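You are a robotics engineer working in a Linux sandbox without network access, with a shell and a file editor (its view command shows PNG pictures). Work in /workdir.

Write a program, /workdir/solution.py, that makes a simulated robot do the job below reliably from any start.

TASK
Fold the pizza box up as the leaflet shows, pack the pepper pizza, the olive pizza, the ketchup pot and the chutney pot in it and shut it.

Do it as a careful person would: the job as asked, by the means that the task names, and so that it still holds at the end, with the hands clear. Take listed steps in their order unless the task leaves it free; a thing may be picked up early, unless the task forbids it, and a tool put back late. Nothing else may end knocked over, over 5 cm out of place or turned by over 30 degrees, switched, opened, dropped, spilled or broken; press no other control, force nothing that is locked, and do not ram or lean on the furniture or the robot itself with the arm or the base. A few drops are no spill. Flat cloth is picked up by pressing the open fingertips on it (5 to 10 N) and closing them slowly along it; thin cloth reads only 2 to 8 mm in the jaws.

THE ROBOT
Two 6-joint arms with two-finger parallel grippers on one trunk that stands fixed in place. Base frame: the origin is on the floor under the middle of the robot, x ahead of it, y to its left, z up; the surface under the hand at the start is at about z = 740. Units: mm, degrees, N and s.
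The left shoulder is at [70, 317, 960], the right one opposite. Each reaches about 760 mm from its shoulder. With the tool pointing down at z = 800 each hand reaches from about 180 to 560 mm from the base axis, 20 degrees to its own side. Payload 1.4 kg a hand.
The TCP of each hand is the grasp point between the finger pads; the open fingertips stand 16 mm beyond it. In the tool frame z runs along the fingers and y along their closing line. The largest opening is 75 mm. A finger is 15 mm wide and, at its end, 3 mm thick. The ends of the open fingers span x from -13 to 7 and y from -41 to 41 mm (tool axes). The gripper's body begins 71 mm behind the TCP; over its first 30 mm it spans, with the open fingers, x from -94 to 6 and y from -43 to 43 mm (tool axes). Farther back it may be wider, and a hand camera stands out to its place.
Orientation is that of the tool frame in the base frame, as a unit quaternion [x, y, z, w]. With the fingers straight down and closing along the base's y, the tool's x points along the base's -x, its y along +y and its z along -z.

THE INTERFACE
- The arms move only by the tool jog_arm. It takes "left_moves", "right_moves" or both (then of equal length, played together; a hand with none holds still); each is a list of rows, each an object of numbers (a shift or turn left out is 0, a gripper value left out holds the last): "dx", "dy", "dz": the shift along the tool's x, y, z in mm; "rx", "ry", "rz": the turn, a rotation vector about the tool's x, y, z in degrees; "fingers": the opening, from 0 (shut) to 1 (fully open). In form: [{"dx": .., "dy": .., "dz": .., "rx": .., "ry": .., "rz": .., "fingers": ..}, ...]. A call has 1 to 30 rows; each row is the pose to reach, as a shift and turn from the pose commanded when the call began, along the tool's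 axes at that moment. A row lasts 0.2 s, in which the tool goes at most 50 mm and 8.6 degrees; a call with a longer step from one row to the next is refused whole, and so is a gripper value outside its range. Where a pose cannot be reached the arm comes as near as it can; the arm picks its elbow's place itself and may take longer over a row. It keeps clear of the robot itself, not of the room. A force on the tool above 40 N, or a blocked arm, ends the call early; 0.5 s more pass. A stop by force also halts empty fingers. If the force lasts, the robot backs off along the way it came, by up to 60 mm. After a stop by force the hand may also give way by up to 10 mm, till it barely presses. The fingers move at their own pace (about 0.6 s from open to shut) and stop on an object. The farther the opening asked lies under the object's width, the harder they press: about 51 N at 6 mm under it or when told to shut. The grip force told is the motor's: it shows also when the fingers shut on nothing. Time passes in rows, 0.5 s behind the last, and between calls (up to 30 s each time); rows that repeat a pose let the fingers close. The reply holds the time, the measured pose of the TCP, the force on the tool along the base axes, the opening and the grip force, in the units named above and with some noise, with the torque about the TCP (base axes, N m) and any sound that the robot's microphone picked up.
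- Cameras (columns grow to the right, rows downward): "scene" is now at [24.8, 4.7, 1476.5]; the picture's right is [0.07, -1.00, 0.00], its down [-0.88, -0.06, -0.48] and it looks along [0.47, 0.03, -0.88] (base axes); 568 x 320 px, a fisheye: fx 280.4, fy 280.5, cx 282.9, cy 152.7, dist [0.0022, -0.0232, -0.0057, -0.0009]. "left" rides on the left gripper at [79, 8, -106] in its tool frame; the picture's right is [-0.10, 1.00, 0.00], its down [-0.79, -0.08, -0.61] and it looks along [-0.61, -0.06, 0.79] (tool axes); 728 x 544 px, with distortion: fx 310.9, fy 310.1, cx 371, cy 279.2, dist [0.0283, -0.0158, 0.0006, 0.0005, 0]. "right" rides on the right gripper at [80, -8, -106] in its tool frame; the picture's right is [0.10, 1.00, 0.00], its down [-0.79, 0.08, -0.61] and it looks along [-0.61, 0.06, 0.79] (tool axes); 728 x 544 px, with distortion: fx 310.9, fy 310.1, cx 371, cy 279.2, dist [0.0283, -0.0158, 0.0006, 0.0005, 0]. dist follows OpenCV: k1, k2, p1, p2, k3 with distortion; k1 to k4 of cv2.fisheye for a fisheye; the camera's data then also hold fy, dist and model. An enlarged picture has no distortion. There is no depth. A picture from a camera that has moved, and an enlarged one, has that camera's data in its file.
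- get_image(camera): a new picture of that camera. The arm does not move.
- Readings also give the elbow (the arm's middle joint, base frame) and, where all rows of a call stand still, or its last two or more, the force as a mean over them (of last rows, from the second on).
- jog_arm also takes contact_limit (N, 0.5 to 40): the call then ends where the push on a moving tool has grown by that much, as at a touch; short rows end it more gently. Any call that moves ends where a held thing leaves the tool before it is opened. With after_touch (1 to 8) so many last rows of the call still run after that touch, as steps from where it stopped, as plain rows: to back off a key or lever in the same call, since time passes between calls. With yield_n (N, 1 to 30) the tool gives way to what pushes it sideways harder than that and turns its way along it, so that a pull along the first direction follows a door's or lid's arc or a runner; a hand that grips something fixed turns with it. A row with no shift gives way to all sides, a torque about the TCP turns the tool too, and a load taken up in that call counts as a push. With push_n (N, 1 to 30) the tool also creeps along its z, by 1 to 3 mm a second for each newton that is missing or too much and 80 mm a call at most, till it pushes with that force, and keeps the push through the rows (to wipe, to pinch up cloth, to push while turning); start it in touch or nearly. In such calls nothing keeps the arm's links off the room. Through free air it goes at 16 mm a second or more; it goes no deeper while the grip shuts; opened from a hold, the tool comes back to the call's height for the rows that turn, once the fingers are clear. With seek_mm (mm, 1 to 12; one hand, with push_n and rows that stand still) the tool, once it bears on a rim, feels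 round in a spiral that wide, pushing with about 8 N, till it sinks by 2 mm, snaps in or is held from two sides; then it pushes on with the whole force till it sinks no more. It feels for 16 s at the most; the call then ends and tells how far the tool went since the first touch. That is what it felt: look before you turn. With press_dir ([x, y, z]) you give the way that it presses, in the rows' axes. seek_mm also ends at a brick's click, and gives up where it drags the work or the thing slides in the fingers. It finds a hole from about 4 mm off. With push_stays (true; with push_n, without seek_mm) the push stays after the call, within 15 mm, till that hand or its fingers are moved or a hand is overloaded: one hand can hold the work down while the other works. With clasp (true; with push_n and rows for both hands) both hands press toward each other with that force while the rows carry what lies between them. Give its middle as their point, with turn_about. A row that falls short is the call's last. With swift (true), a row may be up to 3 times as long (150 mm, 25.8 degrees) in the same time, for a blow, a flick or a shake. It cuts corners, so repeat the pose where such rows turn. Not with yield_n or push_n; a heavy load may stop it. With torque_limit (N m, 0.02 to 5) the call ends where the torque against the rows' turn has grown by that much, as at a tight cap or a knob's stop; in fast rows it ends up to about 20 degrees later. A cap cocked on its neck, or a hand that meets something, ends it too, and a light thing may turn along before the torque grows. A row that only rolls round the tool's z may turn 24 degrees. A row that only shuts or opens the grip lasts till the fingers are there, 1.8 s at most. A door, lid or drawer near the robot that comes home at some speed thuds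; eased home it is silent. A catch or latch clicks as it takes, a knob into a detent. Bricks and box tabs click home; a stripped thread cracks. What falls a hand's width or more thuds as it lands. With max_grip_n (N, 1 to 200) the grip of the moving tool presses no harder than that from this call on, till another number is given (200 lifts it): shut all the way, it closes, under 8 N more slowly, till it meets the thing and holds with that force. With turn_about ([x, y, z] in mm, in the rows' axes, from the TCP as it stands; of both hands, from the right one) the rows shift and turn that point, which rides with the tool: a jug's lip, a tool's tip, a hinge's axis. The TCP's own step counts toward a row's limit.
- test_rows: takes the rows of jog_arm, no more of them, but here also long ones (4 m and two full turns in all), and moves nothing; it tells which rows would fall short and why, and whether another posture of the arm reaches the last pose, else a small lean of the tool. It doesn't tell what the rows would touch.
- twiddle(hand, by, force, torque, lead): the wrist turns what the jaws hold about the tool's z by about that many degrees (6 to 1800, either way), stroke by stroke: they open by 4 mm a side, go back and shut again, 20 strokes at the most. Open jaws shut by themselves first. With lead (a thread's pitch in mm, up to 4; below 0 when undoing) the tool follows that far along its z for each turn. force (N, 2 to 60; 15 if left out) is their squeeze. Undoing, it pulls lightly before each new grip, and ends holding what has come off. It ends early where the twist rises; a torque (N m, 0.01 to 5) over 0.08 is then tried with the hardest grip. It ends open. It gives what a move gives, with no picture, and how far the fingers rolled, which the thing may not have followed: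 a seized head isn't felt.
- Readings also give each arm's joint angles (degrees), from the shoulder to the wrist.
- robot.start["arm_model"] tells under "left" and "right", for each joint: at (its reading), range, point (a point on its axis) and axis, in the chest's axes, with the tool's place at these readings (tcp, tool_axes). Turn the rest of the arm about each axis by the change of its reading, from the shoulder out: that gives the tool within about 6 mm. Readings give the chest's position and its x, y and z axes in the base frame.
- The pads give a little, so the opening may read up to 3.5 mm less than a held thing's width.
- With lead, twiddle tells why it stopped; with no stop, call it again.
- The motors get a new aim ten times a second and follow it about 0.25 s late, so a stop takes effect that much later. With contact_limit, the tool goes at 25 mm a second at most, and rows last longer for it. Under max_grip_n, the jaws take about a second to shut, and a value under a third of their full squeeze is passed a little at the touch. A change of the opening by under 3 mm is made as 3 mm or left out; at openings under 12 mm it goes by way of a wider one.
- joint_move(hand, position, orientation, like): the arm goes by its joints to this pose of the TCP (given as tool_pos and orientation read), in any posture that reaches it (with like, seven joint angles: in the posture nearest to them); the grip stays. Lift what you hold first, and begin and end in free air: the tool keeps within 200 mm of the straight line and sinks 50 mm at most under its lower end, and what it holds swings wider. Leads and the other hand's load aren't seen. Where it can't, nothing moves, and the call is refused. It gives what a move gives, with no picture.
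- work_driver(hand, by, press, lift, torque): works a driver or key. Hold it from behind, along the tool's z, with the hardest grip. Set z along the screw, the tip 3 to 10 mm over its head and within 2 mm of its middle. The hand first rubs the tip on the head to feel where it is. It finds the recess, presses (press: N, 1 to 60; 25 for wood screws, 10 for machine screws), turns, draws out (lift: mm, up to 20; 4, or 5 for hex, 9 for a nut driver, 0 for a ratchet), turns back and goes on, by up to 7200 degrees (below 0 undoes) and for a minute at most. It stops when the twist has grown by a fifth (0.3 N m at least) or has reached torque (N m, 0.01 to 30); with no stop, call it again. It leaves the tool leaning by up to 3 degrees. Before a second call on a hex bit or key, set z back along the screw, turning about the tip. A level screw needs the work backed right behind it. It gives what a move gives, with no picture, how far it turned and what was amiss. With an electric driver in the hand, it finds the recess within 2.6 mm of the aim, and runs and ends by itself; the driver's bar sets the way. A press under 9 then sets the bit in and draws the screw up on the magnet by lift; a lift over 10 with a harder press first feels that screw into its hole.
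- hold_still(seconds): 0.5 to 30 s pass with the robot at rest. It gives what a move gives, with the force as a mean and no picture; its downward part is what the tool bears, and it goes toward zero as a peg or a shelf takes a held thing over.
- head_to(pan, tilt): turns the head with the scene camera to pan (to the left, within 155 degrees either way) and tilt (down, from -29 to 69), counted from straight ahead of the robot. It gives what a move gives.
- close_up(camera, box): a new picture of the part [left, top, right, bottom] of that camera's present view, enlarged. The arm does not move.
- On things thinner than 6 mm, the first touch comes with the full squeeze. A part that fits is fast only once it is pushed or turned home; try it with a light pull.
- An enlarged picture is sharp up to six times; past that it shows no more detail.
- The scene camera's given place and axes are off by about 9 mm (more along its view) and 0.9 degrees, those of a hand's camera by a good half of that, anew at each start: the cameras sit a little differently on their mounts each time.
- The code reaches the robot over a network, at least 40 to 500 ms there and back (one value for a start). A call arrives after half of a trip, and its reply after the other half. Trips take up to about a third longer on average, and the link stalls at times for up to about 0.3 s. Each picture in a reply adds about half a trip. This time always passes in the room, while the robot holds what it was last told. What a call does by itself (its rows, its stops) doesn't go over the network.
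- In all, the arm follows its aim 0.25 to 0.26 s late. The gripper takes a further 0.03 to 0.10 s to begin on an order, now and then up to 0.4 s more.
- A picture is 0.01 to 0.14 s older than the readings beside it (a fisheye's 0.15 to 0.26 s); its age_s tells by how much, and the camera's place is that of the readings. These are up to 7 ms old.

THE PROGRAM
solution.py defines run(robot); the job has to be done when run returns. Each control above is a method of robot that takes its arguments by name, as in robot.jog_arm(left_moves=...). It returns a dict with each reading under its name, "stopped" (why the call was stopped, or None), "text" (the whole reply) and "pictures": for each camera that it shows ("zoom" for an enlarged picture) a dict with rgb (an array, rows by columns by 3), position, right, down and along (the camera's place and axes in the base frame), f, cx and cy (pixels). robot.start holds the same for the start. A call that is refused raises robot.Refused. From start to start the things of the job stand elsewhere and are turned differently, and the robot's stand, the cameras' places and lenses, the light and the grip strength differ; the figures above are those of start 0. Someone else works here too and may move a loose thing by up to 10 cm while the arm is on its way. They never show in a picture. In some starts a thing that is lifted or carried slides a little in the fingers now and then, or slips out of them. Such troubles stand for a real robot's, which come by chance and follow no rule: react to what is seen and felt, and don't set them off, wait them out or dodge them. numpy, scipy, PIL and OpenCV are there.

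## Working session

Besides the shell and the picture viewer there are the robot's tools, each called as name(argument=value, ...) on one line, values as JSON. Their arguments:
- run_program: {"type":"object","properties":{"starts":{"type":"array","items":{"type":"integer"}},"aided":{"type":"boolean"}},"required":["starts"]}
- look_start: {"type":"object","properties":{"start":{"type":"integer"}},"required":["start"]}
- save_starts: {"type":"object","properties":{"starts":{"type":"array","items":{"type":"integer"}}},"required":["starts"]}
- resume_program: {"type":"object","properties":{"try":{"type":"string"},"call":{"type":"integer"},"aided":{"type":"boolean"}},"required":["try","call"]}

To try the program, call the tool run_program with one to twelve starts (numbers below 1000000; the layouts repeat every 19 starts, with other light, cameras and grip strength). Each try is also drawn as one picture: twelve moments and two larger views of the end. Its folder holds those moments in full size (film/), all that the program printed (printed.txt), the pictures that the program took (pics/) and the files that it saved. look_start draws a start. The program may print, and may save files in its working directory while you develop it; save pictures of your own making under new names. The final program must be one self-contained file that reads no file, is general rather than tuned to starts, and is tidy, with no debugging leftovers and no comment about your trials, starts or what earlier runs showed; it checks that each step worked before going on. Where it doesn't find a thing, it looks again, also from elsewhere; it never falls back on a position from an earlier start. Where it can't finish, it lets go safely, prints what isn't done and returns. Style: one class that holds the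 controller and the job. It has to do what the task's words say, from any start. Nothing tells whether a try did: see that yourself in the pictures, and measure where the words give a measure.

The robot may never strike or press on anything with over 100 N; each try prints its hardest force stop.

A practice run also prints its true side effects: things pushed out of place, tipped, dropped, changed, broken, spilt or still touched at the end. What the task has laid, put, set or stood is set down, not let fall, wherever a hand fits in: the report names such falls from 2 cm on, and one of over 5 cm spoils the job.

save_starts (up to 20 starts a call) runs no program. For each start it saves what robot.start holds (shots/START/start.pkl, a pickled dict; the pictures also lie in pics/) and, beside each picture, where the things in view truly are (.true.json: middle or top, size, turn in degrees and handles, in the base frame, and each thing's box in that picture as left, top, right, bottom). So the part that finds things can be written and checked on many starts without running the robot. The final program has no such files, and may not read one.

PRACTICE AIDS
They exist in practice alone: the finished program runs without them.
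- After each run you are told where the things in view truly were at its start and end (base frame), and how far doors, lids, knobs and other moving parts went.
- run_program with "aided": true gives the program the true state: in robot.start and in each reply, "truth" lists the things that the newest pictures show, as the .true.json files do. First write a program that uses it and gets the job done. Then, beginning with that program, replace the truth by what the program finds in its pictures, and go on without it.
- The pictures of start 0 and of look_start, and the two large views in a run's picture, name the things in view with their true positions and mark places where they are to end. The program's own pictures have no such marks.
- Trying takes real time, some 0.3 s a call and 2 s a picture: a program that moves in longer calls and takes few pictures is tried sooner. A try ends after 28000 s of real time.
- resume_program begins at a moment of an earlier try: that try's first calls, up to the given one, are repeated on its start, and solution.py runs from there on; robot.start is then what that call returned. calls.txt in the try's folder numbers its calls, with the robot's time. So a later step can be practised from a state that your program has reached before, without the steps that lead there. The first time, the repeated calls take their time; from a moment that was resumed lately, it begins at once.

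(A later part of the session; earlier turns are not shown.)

View /workdir/tmp/a.png

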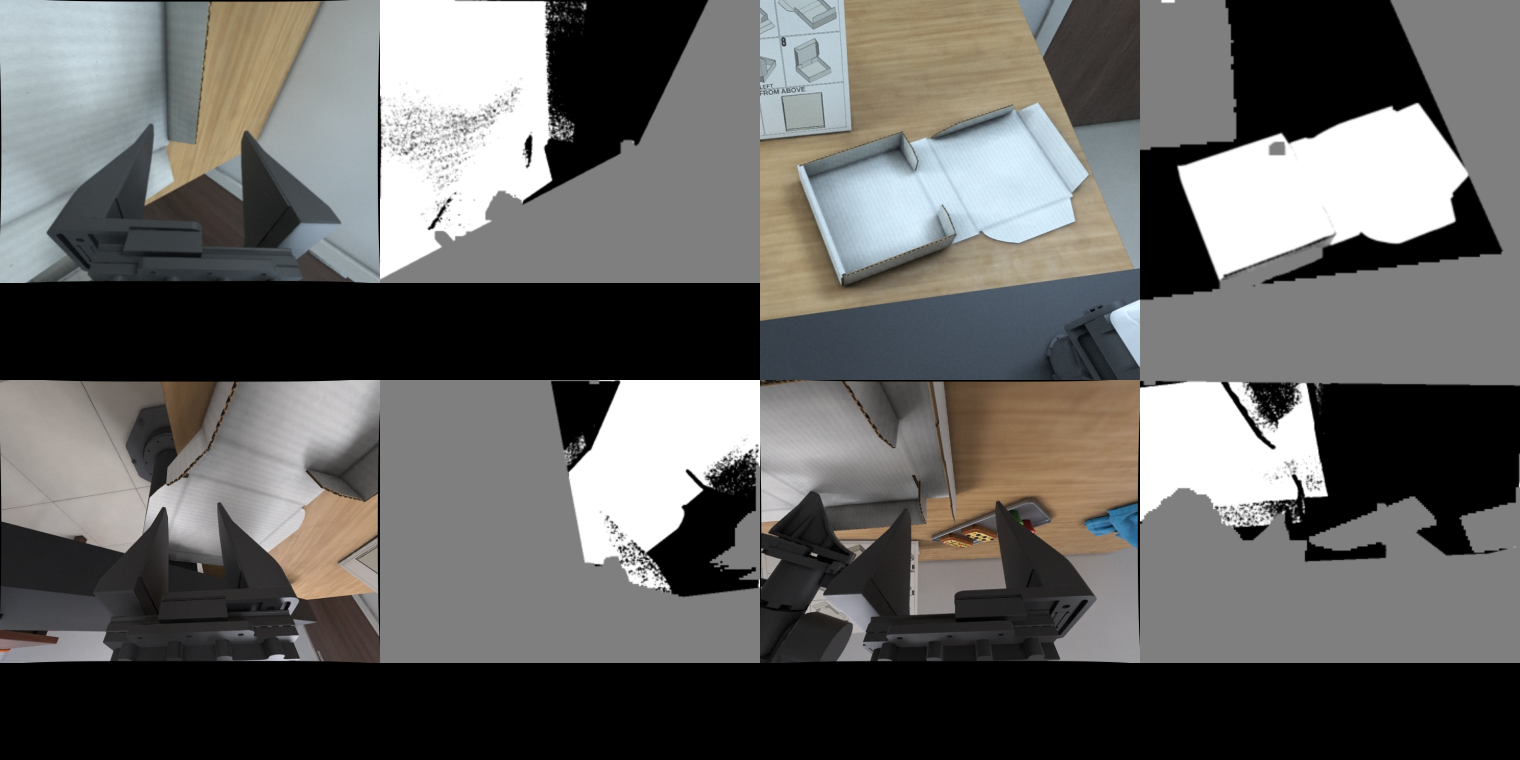

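```bash
cd /workdir; ls; wc -l src/*; cat mk.sh; cat dev/base1.py dev/a1.py
```

```text
__pycache__
dev
mk.sh
pics
runs
shots
solution.py
src
src_ctx10
src_ctx11
src_ctx12
src_ctx8
src_ctx9
start0
tmp
   168 src/a_head.py
   326 src/b_arm.py
    98 src/c1_pictures.py
   147 src/c2_survey.py
   143 src/c3_calibrate.py
    95 src/c4_box.py
    88 src/d_plan.py
   192 src/e_fold.py
   126 src/f_straddle.py
   119 src/g_slide.py
   203 src/h_pack.py
   167 src/i_shut.py
   233 src/j_job.py
    43 src/x_dev.py
  2148 total
#!/bin/bash
# mk.sh experiment.py [state.pkl] : builds a development solution.py
cd /workdir; cat src/[a-w]*.py src/x_dev.py dev/base1.py > solution.py
if [ -n "$2" ]; then python -c "
import base64,zlib,sys; print('BLOB=%r'%base64.b64encode(zlib.compress(open('$2','rb').read())).decode())" >> solution.py; else echo "BLOB=None" >> solution.py; fi
cat $1 >> solution.py; python -m py_compile solution.py
class E(Dev):
    """aided: truth stands in for the box fit; everything is recorded for offline tuning"""
    USE=0; zero=None
    def fake(s): return type(s.robot).__name__=='Fake'
    def note(s,tag,*a):
        def f(x):
            if isinstance(x,dict): return x['hand'][0]+str({k:(np.round(v,1).tolist() if k=='spot' else v) for k,v in x.items() if k in('flip','lean','x','most','askew','back','spot','side')})
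            return np.round(x,2) if x is not None else ''
        s.log(tag,s.undone[0],*map(f,a),'box',s.box,'cpu',round(time.process_time()))
    def checkpoint(s,what): s.log('LOOKED',what,s.final()); s.save(str(s.calls)+'_'+what.replace(' ','_'))
    def mapped(s,n):
        t=s.T[n]; p=s.absolute(s.relative(vec(*t['centre'][:2],t['yaw']),s.zero[0]),s.zero[1]); return p
    def calibrate(s):
        fits,tips=super().calibrate(); s.zero=(s.tbox(),s.box.copy())
        s.log('calibrated',s.box-s.tbox(),{c:(len(f),tips.get(c) is not None,round(abs(s.misfits(f,tips.get(c),s.offsets[c],s.mounts[c],s.box))[12:].max(),1)) for c,f in fits.items()})
    def view_of(s,camera,raw):
        v=super().view_of(camera,raw); v['call']=s.calls; return v
    def record(s,kind,view,**k):
        if s.fake(): return
        s.recs=getattr(s,'recs',0)+1
        st={a:getattr(s,a) for a in('box','angles','doubts','things','obstacles','table','palette','opening','offsets','mounts','locked')}
        png=cv2.imencode('.png',view['rgb'])[1]
        pickle.dump(dict(kind=kind,undone=s.undone[0],view={a:b for a,b in view.items() if a!='rgb'},png=png,state=st,q={h:s.joints(h) for h in HANDS},fresh=s.fresh,
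            tbox=s.mapped('pizza box'),tang=s.tang(),tthings={n:s.mapped(n) for n in list(PLACES)+['serving tray'] if n in s.T},**k),open(f'rec_{s.calls:04d}_{s.recs:03d}.pkl','wb'))
    def peek(s,h):
        if not s.fake(): s.record('peek',s.picture(h))
    def fit_box(s,view,doubts,doubt=8.):
        if s.fake(): return np.r_[s.box[:3],0],dict(s.angles),0
        s.record('box',view,doubt=doubt)
        p=s.mapped('pizza box'); p[2]=s.box[2]+(p[2]-s.box[2]+180)%360-180
        A={**s.angles,**{n:a for n,a in s.tang().items() if n in s.fresh}}
        if not s.USE: return np.r_[p,0],A,0
        q,B,sc=super().fit_box(view,doubts,doubt); bad={n:(round(A[n]),round(B[n])) for n in A if n in s.fresh and doubts[n]>3 and abs(A[n]-B[n])>9}
        miss=bad or (abs(q[:3]-p)>[10,10,4]).any(); s.log('MISS' if miss else 'fit',view['camera'],q-np.r_[p,0],{n:round(B[n]-A[n]) for n in A if doubts[n]>3},bad,round(sc))
        return (np.r_[p,0],A,sc) if miss and s.USE==1 else (q,B,sc)
    def sight(s,h,n):
        if s.fake(): return s.things[n]
        pic=s.picture; got=[]
        s.picture=lambda *a:got.append(pic(*a)) or got[-1]
        try: p=super().sight(h,n)
        finally: del s.picture
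        s.record('sight',got[0],name=n); k='serving tray' if n=='tray' else n
        e=p-s.things[n]; s.log('sight',n,e)
        return p if s.USE==2 or (abs(e)<[10,10,6]).all() else s.things[n]
    def look_at_things(s):
        if s.fake() and len(s.things)>1: return
        super().look_at_things()
        if s.fake(): return
        s.log('things',*[f"{n[:4]}{(p-s.mapped(k)+[0,0,90])%[1e9,1e9,180]-[0,0,90] if 0 else np.r_[(p-s.mapped(k))[:2],((p-s.mapped(k))[2]+90)%180-90]}" for n,p in s.things.items() for k in ['serving tray' if n=='tray' else n] if k in s.T and k in s.seen])
        if s.USE<2:
            for n in PLACES:
                if n in s.T and abs(s.mapped(n)-s.things[n])[:2].max()>12: s.log('MISS thing',n); s.things[n]=s.mapped(n)
def run(robot):
    s=E(robot)
    try:
        if BLOB: s.restore(BLOB)
        else: s.get_ready(); s.save('ready')
        s.work()
    except Trouble as e: print('NOT DONE',e)
    s.log('END',s.undone[:1],s.final())
```

```bash
cd /workdir; cat src/a_head.py src/b_arm.py
```

```text
"""Folds a pizza box from its flat blank, packs two pizzas and two pots into it and shuts it.

Lengths are mm and angles degrees. The box frame has its origin on the table under the middle of the
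base, x toward the box's right side, y toward its lid and z up.
"""
import itertools
import re

import cv2
import numpy as np
from scipy.ndimage import grey_erosion, map_coordinates
from scipy.optimize import least_squares
from scipy.spatial.transform import Rotation

HANDS = ('left', 'right')
OTHER = {'left': 'right', 'right': 'left'}
TABLE = 740.0
X, Y, Z = np.eye(3)

# The arms: six joints each, the left one mirrored.
MIRROR = {'left': -1, 'right': 1}
JOINT_MIN = np.array([-148.0, -88, 24, -88, 2, -118])
JOINT_MAX = np.array([173.0, 118, 175, 88, 178, 118])
STIFFNESS = np.array([300.0, 380, 300, 13, 14, 11])  # N m / rad
UPPER_ARM, FOREARM, WRIST, ELBOW_BEND = 264.0, 252.3, 73.8, 13.77
WRIST_TO_TCP = np.array([44.0, 0, 166.5])
OPEN, TIP = 75.0, 16.0
PARKED = np.array([-75.0, 0, 95, 85, 90, 0])
PLATFORM = np.array([[-120.0, -395, 797], [167, 395, 885]])
# Balls that fill a finger (x, y beyond its pad, z, radius) and the rest of the hand (x, y, z, radius).
FINGER_BALLS = np.array([[0, 3, 0, 4], [-18, 3, 0, 4], [-2, 7, -19, 8], [-36, 7, -19, 8], [-8, 14, -44, 14],
                         [-40, 14, -44, 14], [-72, 14, -44, 14], [-15, 16, -66, 20], [-72, 16, -66, 20.0]])
HAND_BALLS = np.array([[-44, 0, -88, 45], [-44, 0, -125, 38], [-44, 0, -166, 42], [82, 0, -115, 26],
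                       [42, 0, -125, 16], [5, 0, -130, 16.0]])
LINK_RADII = np.array([46.0, 40, 42, 38, 38, 40, 48, 52, 45, 45])


def mirrored(outline):
    return [(-x, y) for x, y in outline[::-1]]


def symmetric(half):
    return half + mirrored(half)


# The blank. Each panel: its parent, a point on its crease, the axis it folds about, its outline.
PANELS = {
    'base': (None, None, None, symmetric([(101.6, -96.6), (101.6, 96.6)])),
    'front wall': ('base', (0, -96.6), -X, symmetric([(102.4, -146.6), (102.4, -96.6)])),
    'wall top': ('front wall', (0, -146.6), -X, symmetric([(98, -153.3), (98, -146.6)])),
    'inner wall': ('wall top', (0, -153.3), -X, symmetric(
        [(37.6, -199.3), (40.7, -202.6), (71.2, -202.6), (73.7, -199.3), (94.9, -199.3), (97.7, -153.3)])),
    'back wall': ('base', (0, 96.6), X, symmetric([(101.5, 96.6), (101.5, 146.7)])),
    'lid': ('back wall', (0, 146.7), X, symmetric([(97.1, 146.7), (97.1, 329.5)])),
    'flap': ('lid', (0, 329.5), X, symmetric([(92, 329.5), (80.3, 371.4)])),
}
SIDES = {'right': 1, 'left': -1}
for _side, _sign in SIDES.items():
    _flip = list if _sign > 0 else mirrored
    PANELS.update({
        f'{_side} side': ('base', (_sign * 101.6, 0), -_sign * Y, _flip(
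            [(101.6, -93.1), (151.5, -93.1), (151.5, 93.1), (101.6, 93.1)])),
        f'{_side} front ear': (f'{_side} side', (0, -93.1), -X, _flip(
            [(104.8, -93.1), (104.8, -151.8), (138.3, -151.8), (148.8, -133), (148.8, -93.1)])),
        f'{_side} back ear': (f'{_side} side', (0, 93.1), X, _flip(
            [(105, 93.1), (149.2, 93.1), (149.2, 130), (139.3, 149.5), (105, 149.5)])),
        f'{_side} wing': ('lid', (_sign * 97.1, 0), -_sign * Y, _flip(
            [(97.1, 153), (104.8, 154.2), (112.9, 159.3), (122, 168.8), (131.2, 182), (139.3, 198.3),
             (139.3, 306), (97.1, 322.8)])),
    })
SLOT = [(37.2, -92), (74.5, -92), (74.5, -87), (37.2, -87)]
CARD = 3.0
# How far each kind of panel is overbent, and the angle at which it then has to rest.
BENDS = {'side': (160, 91), 'flap': (116, 56), 'wing': (166, 94)}
# The steepest tilt of a hand that stands on the card.
TILT = 38.0
# What goes into the box, and where; the tray that it comes on.
PLACES = {'pepper pizza': (-24, 42), 'olive pizza': (-24, -30), 'ketchup pot': (59, 42), 'chutney pot': (59, -30)}
SIZES = {'pizza': (114, 52, 22), 'pot': (46, 46, 32), 'tray': (150, 300, 14)}
FLOOR = 4.0
LEANS = range(-30, 31, 10)
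# The room that the folded box takes with its lid laid back.
OPEN_BOX = np.array([[-104.0, -99, 0], [104, 360, 53]])
# What has to lie on the table.
BORNE = np.array([[-50, -50, 0], [50, -50, 0], [-50, 100, 0], [50, 100, 0], [0, 300, 0.0]])


def vec(*values):
    return np.array(values, float)


def unit(v):
    return v / (np.linalg.norm(v, axis=-1, keepdims=True) + 1e-12)


def turn(vector):
    """Rotation matrices of rotation vectors in degrees."""
    v = np.radians(np.asarray(vector, float))
    return Rotation.from_rotvec(v.reshape(-1, 3)).as_matrix().reshape(v.shape + (3,))


def turn_vector(matrix):
    return np.degrees(Rotation.from_matrix(matrix.reshape(-1, 3, 3)).as_rotvec()).reshape(matrix.shape[:-1])


def about(axis, angle):
    """Rotation matrices about the axis number 0, 1 or 2."""
    a = np.radians(angle)
    m = np.zeros(np.shape(a) + (3, 3))
    i, j = (axis + 1) % 3, (axis + 2) % 3
    m[..., axis, axis] = 1
    m[..., i, i] = m[..., j, j] = np.cos(a)
    m[..., j, i] = np.sin(a)
    m[..., i, j] = -m[..., j, i]
    return m


def apply(matrix, v):
    return (matrix @ np.asarray(v, float)[..., None])[..., 0]


def cos_sin(angle):
    return np.cos(np.radians(angle)), np.sin(np.radians(angle))


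def inside(outline, points):
    a = np.asarray(outline, float)
    b = np.roll(a, -1, 0)
    x, y = points[..., :1], points[..., 1:2]
    crossing = a[:, 0] + (y - a[:, 1]) * (b[:, 0] - a[:, 0]) / (b[:, 1] - a[:, 1] + 1e-12)
    return (((a[:, 1] > y) != (b[:, 1] > y)) & (x < crossing)).sum(-1) % 2 == 1


def box_distance(points, low, high):
    """Signed distance from an upright box."""
    d = np.maximum(low - points, points - high)
    return np.linalg.norm(np.maximum(d, 0), axis=-1) + np.minimum(d.max(-1), 0)


class Trouble(Exception):
    """A step did not work out."""


class PizzaBoxJob:
    """The controller of both arms and the job."""

    def __init__(self, robot):
        self.robot = robot
        self.reading = robot.start
        self.aim = {hand: self.read_pose(hand) for hand in HANDS}
        self.heard = ''
        self.adrift = {hand: True for hand in HANDS}
        self.opening = {hand: OPEN for hand in HANDS}
        self.offsets = {camera: np.zeros(6) for camera in HANDS + ('scene',)}
        self.trim = {hand: np.zeros(6) for hand in HANDS}
        self.mounts = {camera: np.zeros(6) for camera in HANDS + ('scene',)}
        self.random = np.random.default_rng(0)
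        self.palette = {}
        self.overview = self.table = self.box = None
        self.angles = {name: 0.0 for name in PANELS if name != 'base'}
        self.doubts = {name: 0.0 for name in self.angles}
        self.locked, self.home, self.undone = False, None, ['find the blank']
        self.obstacles = {}
        self.things = {}
        self.borders = self.border_points()
        self.rim = [column[self.borders[3] == 0] for column in self.borders[:3]]
        self.outlines = [np.vstack([np.linspace(a, b, 1 + int(np.linalg.norm(a - b) / 40), endpoint=False) for a, b in zip(outline, np.roll(outline, -1, 0))])
                         for outline in (np.array(panel[3]) for panel in PANELS.values())]

    # ---------------------------------------------------------------- kinematics

    @staticmethod
    def chain(hand, q):
        """The TCP, the tool's axes, and the shoulder, elbow, wrist and roll joints at the joint angles q."""
        s = MIRROR[hand]
        frame = about(2, s * q[..., 0])
        joints = [vec(60, -300 * s, 960) + 20 * frame[..., 0]]
        pitches = np.cumsum(q[..., 1:4], -1) - [0, ELBOW_BEND, 0]
        for i, length in enumerate((UPPER_ARM, FOREARM, WRIST)):
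            link = frame @ about(1, pitches[..., i])
            joints.append(joints[-1] + length * link[..., 2])
        axes = link @ about(0, s * (q[..., 4] - 90)) @ about(2, s * q[..., 5])
        return joints[-1] + axes @ WRIST_TO_TCP, axes, joints

    @staticmethod
    def solve(hand, position, axes):
        """The joint angles for a pose of the TCP; out of reach, the arm is stretched toward it."""
        s = MIRROR[hand]
        w = position - axes @ WRIST_TO_TCP - vec(60, -300 * s, 960)
        swing = np.degrees(np.arctan2(w[..., 1], w[..., 0]))
        m = about(2, -swing) @ axes
        pitch = np.degrees(np.arctan2(m[..., 0, 2], m[..., 2, 2])) % 360
        yaw = np.degrees(np.arcsin(np.clip(-m[..., 1, 2], -1, 1)))
        n = about(0, -yaw) @ about(1, -pitch) @ m
        roll = np.degrees(np.arctan2(n[..., 1, 0], n[..., 0, 0]))
        c, sn = cos_sin(pitch)
        r, z = np.hypot(w[..., 0], w[..., 1]) - 20 - WRIST * sn, w[..., 2] - WRIST * c
        bend = np.arccos(np.clip((r * r + z * z - UPPER_ARM ** 2 - FOREARM ** 2) / (2 * UPPER_ARM * FOREARM), -1, 1))
        shoulder = np.degrees(np.arctan2(r, z) - np.arctan2(FOREARM * np.sin(bend), UPPER_ARM + FOREARM * np.cos(bend)))
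        elbow = np.degrees(bend) + ELBOW_BEND
        return np.stack([s * swing, shoulder, elbow, pitch - shoulder - elbow, 90 + s * yaw, s * roll], -1)

    def joint_margin(self, hand, q):
        q = q - self.offsets[hand]
        return np.minimum(q - JOINT_MIN, JOINT_MAX - q).min(-1)

    def read_pose(self, hand):
        return vec(*self.reading[hand + '_tool_pos']), Rotation.from_quat(self.reading[hand + '_orientation']).as_matrix()

    def joints(self, hand):
        """The true joint angles, by the readings and the calibration."""
        return self.solve(hand, *self.read_pose(hand)) + self.offsets[hand]

    def aimed_joints(self, hand):
        return self.solve(hand, *self.aim[hand]) + self.offsets[hand] - self.trim[hand]

    def pose(self, hand):
        return self.chain(hand, self.joints(hand))[:2]

    def force(self, hand):
        return vec(*self.reading[hand + '_contact_force'])

    def spring(self, hand, q, point, force):
        """How far the soft joints must be aimed past q for a point of the tool to push with this force."""
        position, axes, _ = self.chain(hand, q + np.vstack([np.zeros(6), 0.01 * np.eye(6)]))
        moved = position + axes @ point
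        torque = (moved[1:] - moved[0]) @ force / np.radians(0.01) / 1000
        return np.clip(np.degrees(torque / STIFFNESS), -9.5, 9.5)

    # ---------------------------------------------------------------- motion

    def call(self, control, **arguments):
        reply = getattr(self.robot, control)(**arguments)
        if 'left_tool_pos' in reply:
            self.reading = reply
        self.heard += str(reply.get('heard', ''))
        return reply

    def play(self, paths, **options):
        """Plays rows of true joint angles and opening (7 numbers each), for one hand or for both together.
        Gives why it ended early, or None, and the number of rows that are done."""
        count = max(len(path) for path in paths.values())
        for first in range(0, count, 30):
            moves, ends = {}, {}
            for hand, path in paths.items():
                rows = np.asarray(path)[np.minimum(np.arange(first, min(first + 30, count)), len(path) - 1)]
                position, axes, _ = self.chain(hand, rows[:, :6] - self.offsets[hand] + self.trim[hand])
                origin, frame = self.aim[hand]
                values = np.c_[(position - origin) @ frame, turn_vector(frame.T @ axes), np.clip(rows[:, 6] / OPEN, 0, 1)]
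                moves[hand + '_moves'] = [dict(zip(('dx', 'dy', 'dz', 'rx', 'ry', 'rz', 'fingers'), row))
                                          for row in values.tolist()]
                ends[hand] = (position[-1], axes[-1]), rows[-1, 6]
                self.adrift[hand] |= np.diff(np.r_[self.opening[hand], rows[:, 6]]).max() > 0.5
            reply = self.call('jog_arm', **moves, **options)
            short = [f'{key}: {reply[key]}' for key in reply if 'hand out of reach' in key]
            stopped = reply['stopped'] or ''.join(short)
            for hand, (aim, opening) in ends.items():
                self.aim[hand] = self.read_pose(hand) if stopped else aim
                self.opening[hand] = opening
                self.adrift[hand] |= bool(short)
            if stopped:
                row = re.search(r'row (\d+)', stopped)
                return stopped, first + (int(row[1]) if row else 0)
        return None, count

    def anchor(self, hand):
        """Makes sure of the commanded pose, from which the rows count: letting go of a thing shifts it."""
        if not self.adrift[hand]:
            return
        position, axes = self.read_pose(hand)
        try:
            self.call('joint_move', hand=hand, position=position.tolist(), like=self.reading[hand + '_joint angles'],
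                      orientation=Rotation.from_matrix(axes).as_quat().tolist())
            self.adrift[hand], self.aim[hand] = False, (position, axes)
        except self.robot.Refused:
            pass

    def rows_through(self, hand, waypoints, step=45.0, spin=8.0):
        """Rows from the present aim through the waypoints, straight in the joints between them."""
        rows = [np.r_[self.aimed_joints(hand), self.opening[hand]]]
        for waypoint in waypoints:
            for count in itertools.count(1):
                part = np.linspace(rows[-1], waypoint, count + 1)
                position, axes, _ = self.chain(hand, part[:, :6])
                turns = np.linalg.norm(turn_vector(axes[:-1].transpose(0, 2, 1) @ axes[1:]), axis=1)
                if np.linalg.norm(np.diff(position, axis=0), axis=1).max() <= step and turns.max() <= spin:
                    break
            rows += list(part[1:])
        return rows[1:]

    def waypoint(self, hand, place, axes, opening=None, finger=0, force=(0, 0, 0)):
        """Joint angles and opening that put a fingertip (-1, 1, or 0 for between them) at a place, pushing."""
        opening = self.opening[hand] if opening is None else opening
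        point = vec(0, finger * opening / 2, TIP)
        q = self.solve(hand, place - axes @ point, axes)
        return np.r_[q + self.spring(hand, q, point, vec(*force)), opening]

    def fingertip(self, hand, finger=0):
        position, axes = self.pose(hand)
        return position + axes @ vec(0, finger * self.reading[hand + '_grip_width'] / 2, TIP)

    def move(self, waypoints, step=12.0, rest=0, holding=False, **options):
        """Moves each hand through its waypoints; a stop by force is trouble. Tells whether a hold has lasted."""
        paths = {hand: self.rows_through(hand, points, step) for hand, points in waypoints.items()}
        paths = {hand: path + path[-1:] * rest for hand, path in paths.items()}
        for _ in range(5):
            stopped, done = self.play(paths, **options)
            if not stopped or holding and 'left the tool' in stopped:
                return not stopped
            if 'left the tool' not in stopped and 'out of reach' not in stopped:
                break
            paths = {hand: self.rows_through(hand, path[done:] or path[-1:]) for hand, path in paths.items()}
        raise Trouble(f'the arm was stopped: {stopped}')

    def bear_down(self, hand, row, finger, force):
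        """Trims the aim till the fingertip presses down with this force."""
        for _ in range(3):
            lacking = force - self.force(hand)[2]
            if abs(lacking) < 3.5:
                break
            self.trim[hand] = self.trim[hand] + self.spring(hand, row[:6], vec(0, finger * row[6] / 2, TIP), -np.clip(lacking, -10, 10) * Z)
            self.move({hand: [row]})

    def settle(self, hand, goal, step=20.0):
        """Goes to a waypoint in free air and trims the aim till the joints have got there."""
        self.anchor(hand)
        self.move({hand: [goal]}, step)
        for _ in range(6):
            lacking = goal[:6] - self.joints(hand)
            self.trace(hand, lacking, self.chain(hand, goal[:6])[0] - self.pose(hand)[0])
            if np.linalg.norm(self.chain(hand, goal[:6])[0] - self.pose(hand)[0]) < 1.5 and abs(lacking).max() < 1.2:
                break
            self.trim[hand] = np.clip(self.trim[hand] + 0.8 * lacking, -3, 3)
            self.move({hand: [goal]})

    # ---------------------------------------------------------------- keeping clear

    @staticmethod
    def hand_balls(opening):
        fingers = FINGER_BALLS + [0, opening / 2, 0, 0]
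        return np.vstack([fingers, fingers * [1, -1, 1, 1], HAND_BALLS])

    def arm_balls(self, hand, q, opening):
        """Middles and radii of balls that fill the hand and the arm."""
        position, axes, (shoulder, elbow, wrist, roll) = self.chain(hand, q)
        balls = self.hand_balls(opening)
        across = unit(np.cross(wrist - elbow, elbow - shoulder))
        knee = elbow + 58 * np.cross(across, wrist - elbow) / FOREARM + 14 * (wrist - elbow) / FOREARM
        links = [roll + 66 * np.cross(across, roll - wrist) / WRIST, (wrist + roll) / 2, wrist, 0.75 * wrist + 0.25 * knee,
                 (wrist + knee) / 2, 0.25 * wrist + 0.75 * knee, knee, elbow, (2 * elbow + shoulder) / 3, (elbow + 2 * shoulder) / 3]
        middles = position[..., None, :] + balls[:, :3] @ np.swapaxes(axes, -1, -2)
        return np.concatenate([middles, np.stack(links, -2)], -2), np.r_[balls[:, 3], LINK_RADII]

    def room_distance(self, points):
        """Distance from the platform, the leaflet and whatever else stands on the table."""
        distance = box_distance(points, *PLATFORM)
        for origin, yaw, low, high, lean in self.obstacles.values():
            local = (points - origin) @ about(2, yaw)
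            d = box_distance(local, low, high)
            if lean:
                c, s = cos_sin(lean)
                d = np.maximum(d, local[..., 2] * s - (local[..., 1] - low[1]) * c)
            distance = np.minimum(distance, d)
        return distance

    def things_distance(self, points, skip=(), things=None):
        """Distance from the tray, the pizzas and the pots."""
        distance = np.full(points.shape[:-1], 1e3)
        for name, pose in (things or self.things).items():
            if name not in skip:
                size = vec(*SIZES[name.split()[-1]])
                origin, frame = self.box_frame(pose)
                local = (points - origin) @ frame
                if name.endswith('pot'):
                    local[..., 0], local[..., 1] = np.hypot(local[..., 0], local[..., 1]), 0
                distance = np.minimum(distance, box_distance(local, size * [-0.5, -0.5, 0], size * [0.5, 0.5, 1] + FLOOR * Z * (name != 'tray')))
        return distance

    def card_distance(self, points, angles, skip=()):
        """Distance of points in the box frame from the box's panels."""
        distance = np.full(points.shape[:-1], 1e3)
        for name, (axes, shift) in self.panel_frames(angles).items():
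            if name not in skip:
                outline = np.array(PANELS[name][3])
                low, high = np.r_[outline.min(0), 0], np.r_[outline.max(0), CARD]
                distance = np.minimum(distance, box_distance((points - shift) @ axes, low, high))
        return distance

    @staticmethod
    def gap(first, second):
        """The least distance between two sets of balls."""
        a, ra, b, rb = (np.float32(part) for part in (*first, *second))
        squares = (a * a).sum(-1)[..., :, None] + (b * b).sum(-1)[..., None, :] - 2 * a @ np.swapaxes(b, -1, -2)
        return (np.sqrt(np.maximum(squares, 0)) - ra[:, None] - rb).min((-1, -2))

    def clearance(self, hand, q, opening):
        """How far the arm stays from everything at these joint angles, beyond what the other arm needs."""
        middles, radii = self.arm_balls(hand, q, opening)
        other = self.arm_balls(OTHER[hand], self.joints(OTHER[hand]), self.opening[OTHER[hand]])
        distance = np.minimum(self.room_distance(middles), np.minimum(self.things_distance(middles), middles[..., 2] - TABLE) - 12)
        if self.box is None:
            distance = np.minimum(distance, middles[..., 2] - TABLE - 100)
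        else:
            distance = np.minimum(distance, self.card_distance(self.in_box(middles), self.angles) - 12)
        return np.minimum((distance - radii).min(-1), self.gap((middles, radii), other) - 25)

    def route(self, hand, goal, opening):
        """Waypoints through free air to the goal's joint angles."""
        ends = np.array([self.aimed_joints(hand), goal])
        width = max(opening, self.opening[hand])
        at_ends = self.clearance(hand, ends, width)
        places = self.chain(hand, ends)[0]
        even = np.linspace(0, 1, 10)[1:]
        shares = np.array([even ** 1.7, even, even, 1 - (1 - even) ** 1.7])[..., None]

        def shortfalls(vias):
            corners = np.concatenate([np.tile(ends[0], (len(vias), 1, 1)), vias, np.tile(goal, (len(vias), 1, 1))], 1)
            steps = np.diff(corners, axis=1)
            q = corners[:, :-1, None] + steps[:, :, None] * shares
            away = np.linalg.norm(self.chain(hand, q)[0][..., None, :] - places, axis=-1)
            wanted = np.minimum((at_ends - 3 + 0.2 * away).min(-1), 30)
            return np.maximum(wanted - self.clearance(hand, q, width), 0), np.linalg.norm(steps, axis=-1)

        best = ends[0] + (goal - ends[0]) * vec(0.2, 0.5, 0.8)[:, None]
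        if shortfalls(best[None])[0].max() == 0:
            return [goal]
        for number in range(24):
            noise = self.random.normal(size=(30, 3, 6)) + self.random.normal(size=(30, 1, 6))
            vias = best + noise * [8, 10, 12, 14, 10, 10] * self.random.uniform(0.1, 1.3, (30, 1, 1))
            vias[0], vias[1:8, :, 1] = best, vias[1:8, :, 1] - (15 if number == 0 else 0)
            vias = np.clip(vias, JOINT_MIN + self.offsets[hand] + 4, JOINT_MAX + self.offsets[hand] - 4)
            lacking, lengths = shortfalls(vias)
            worst = lacking.max((1, 2))
            chosen = np.argmin(30 * worst + (lacking.mean(2) * lengths).sum(1) + lengths.sum(1))
            best = vias[chosen]
            if worst[chosen] < number / 4:
                break
        if worst[chosen] > 20:
            raise Trouble(f'no free way for the {hand} arm')
        return list(best) + [goal]

    def travel(self, hand, goal, rest=0):
        """Goes through free air to a waypoint."""
        self.trim[hand] = np.zeros(6)
        self.anchor(hand)
        self.move({hand: [np.r_[q, goal[6]] for q in self.route(hand, goal[:6], goal[6])]}, 45, rest)

    def park(self, *hands):
        for hand in hands:
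            if abs(self.aimed_joints(hand) - PARKED).max() > 8:
                self.travel(hand, np.r_[PARKED, OPEN])

    # ---------------------------------------------------------------- the box's shape

    def box_frame(self, box=None):
        """The origin and axes of a pose on the table: x, y, turn and, where a hand has seen it so, height."""
        box = self.box if box is None else box
        return np.concatenate([box[..., :2], TABLE + box[..., 3:].sum(-1, keepdims=True)], -1), about(2, box[..., 2])

    def in_box(self, points):
        origin, axes = self.box_frame()
        return (points - origin) @ axes

    def in_room(self, points):
        origin, axes = self.box_frame()
        return origin + np.asarray(points, float) @ axes.T

    @staticmethod
    def panel_frames(angles):
        """For each panel, the turn and shift that take it from the flat blank to its folded place."""
        shape = np.shape(angles['lid'])
        frames = {'base': (np.tile(np.eye(3), shape + (1, 1)), np.zeros(shape + (3,)))}
        for name, (parent, crease, axis, _) in PANELS.items():
            if parent:
                axes, shift = frames[parent]
                pivot, fold = vec(*crease, CARD / 2), about(abs(axis).argmax(), axis.sum() * angles[name])
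                frames[name] = axes @ fold, shift + apply(axes, pivot - fold @ pivot)
        return frames

    @staticmethod
    def border_points(spacing=5.0):
        """Points round all panels of the flat blank: their panels, places and outward directions, and the panels
        whose creases they lie on (0 at a cut edge)."""
        borders = []
        loops = [(number, panel[3], 1) for number, panel in enumerate(PANELS.values())] + [(0, SLOT, -1), (0, mirrored(SLOT), -1)]
        for number, outline, sign in loops:
            for a, b in zip(np.array(outline), np.roll(outline, -1, 0)):
                count = max(1, int(np.linalg.norm(b - a) / spacing))
                points = a + (b - a) * (np.arange(count)[:, None] + 0.5) / count
                normal = sign * unit(b - a)[::-1] * [1, -1]
                creases = np.max([inside(panel[3], points + 0.7 * normal) * (other != number) * max(other, number)
                                  for other, panel in enumerate(PANELS.values())], 0)
                borders += [(number, np.r_[point, CARD / 2], np.r_[normal, 0], crease) for point, crease in zip(points, creases)]
        return [np.array(column) for column in zip(*borders)]
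```

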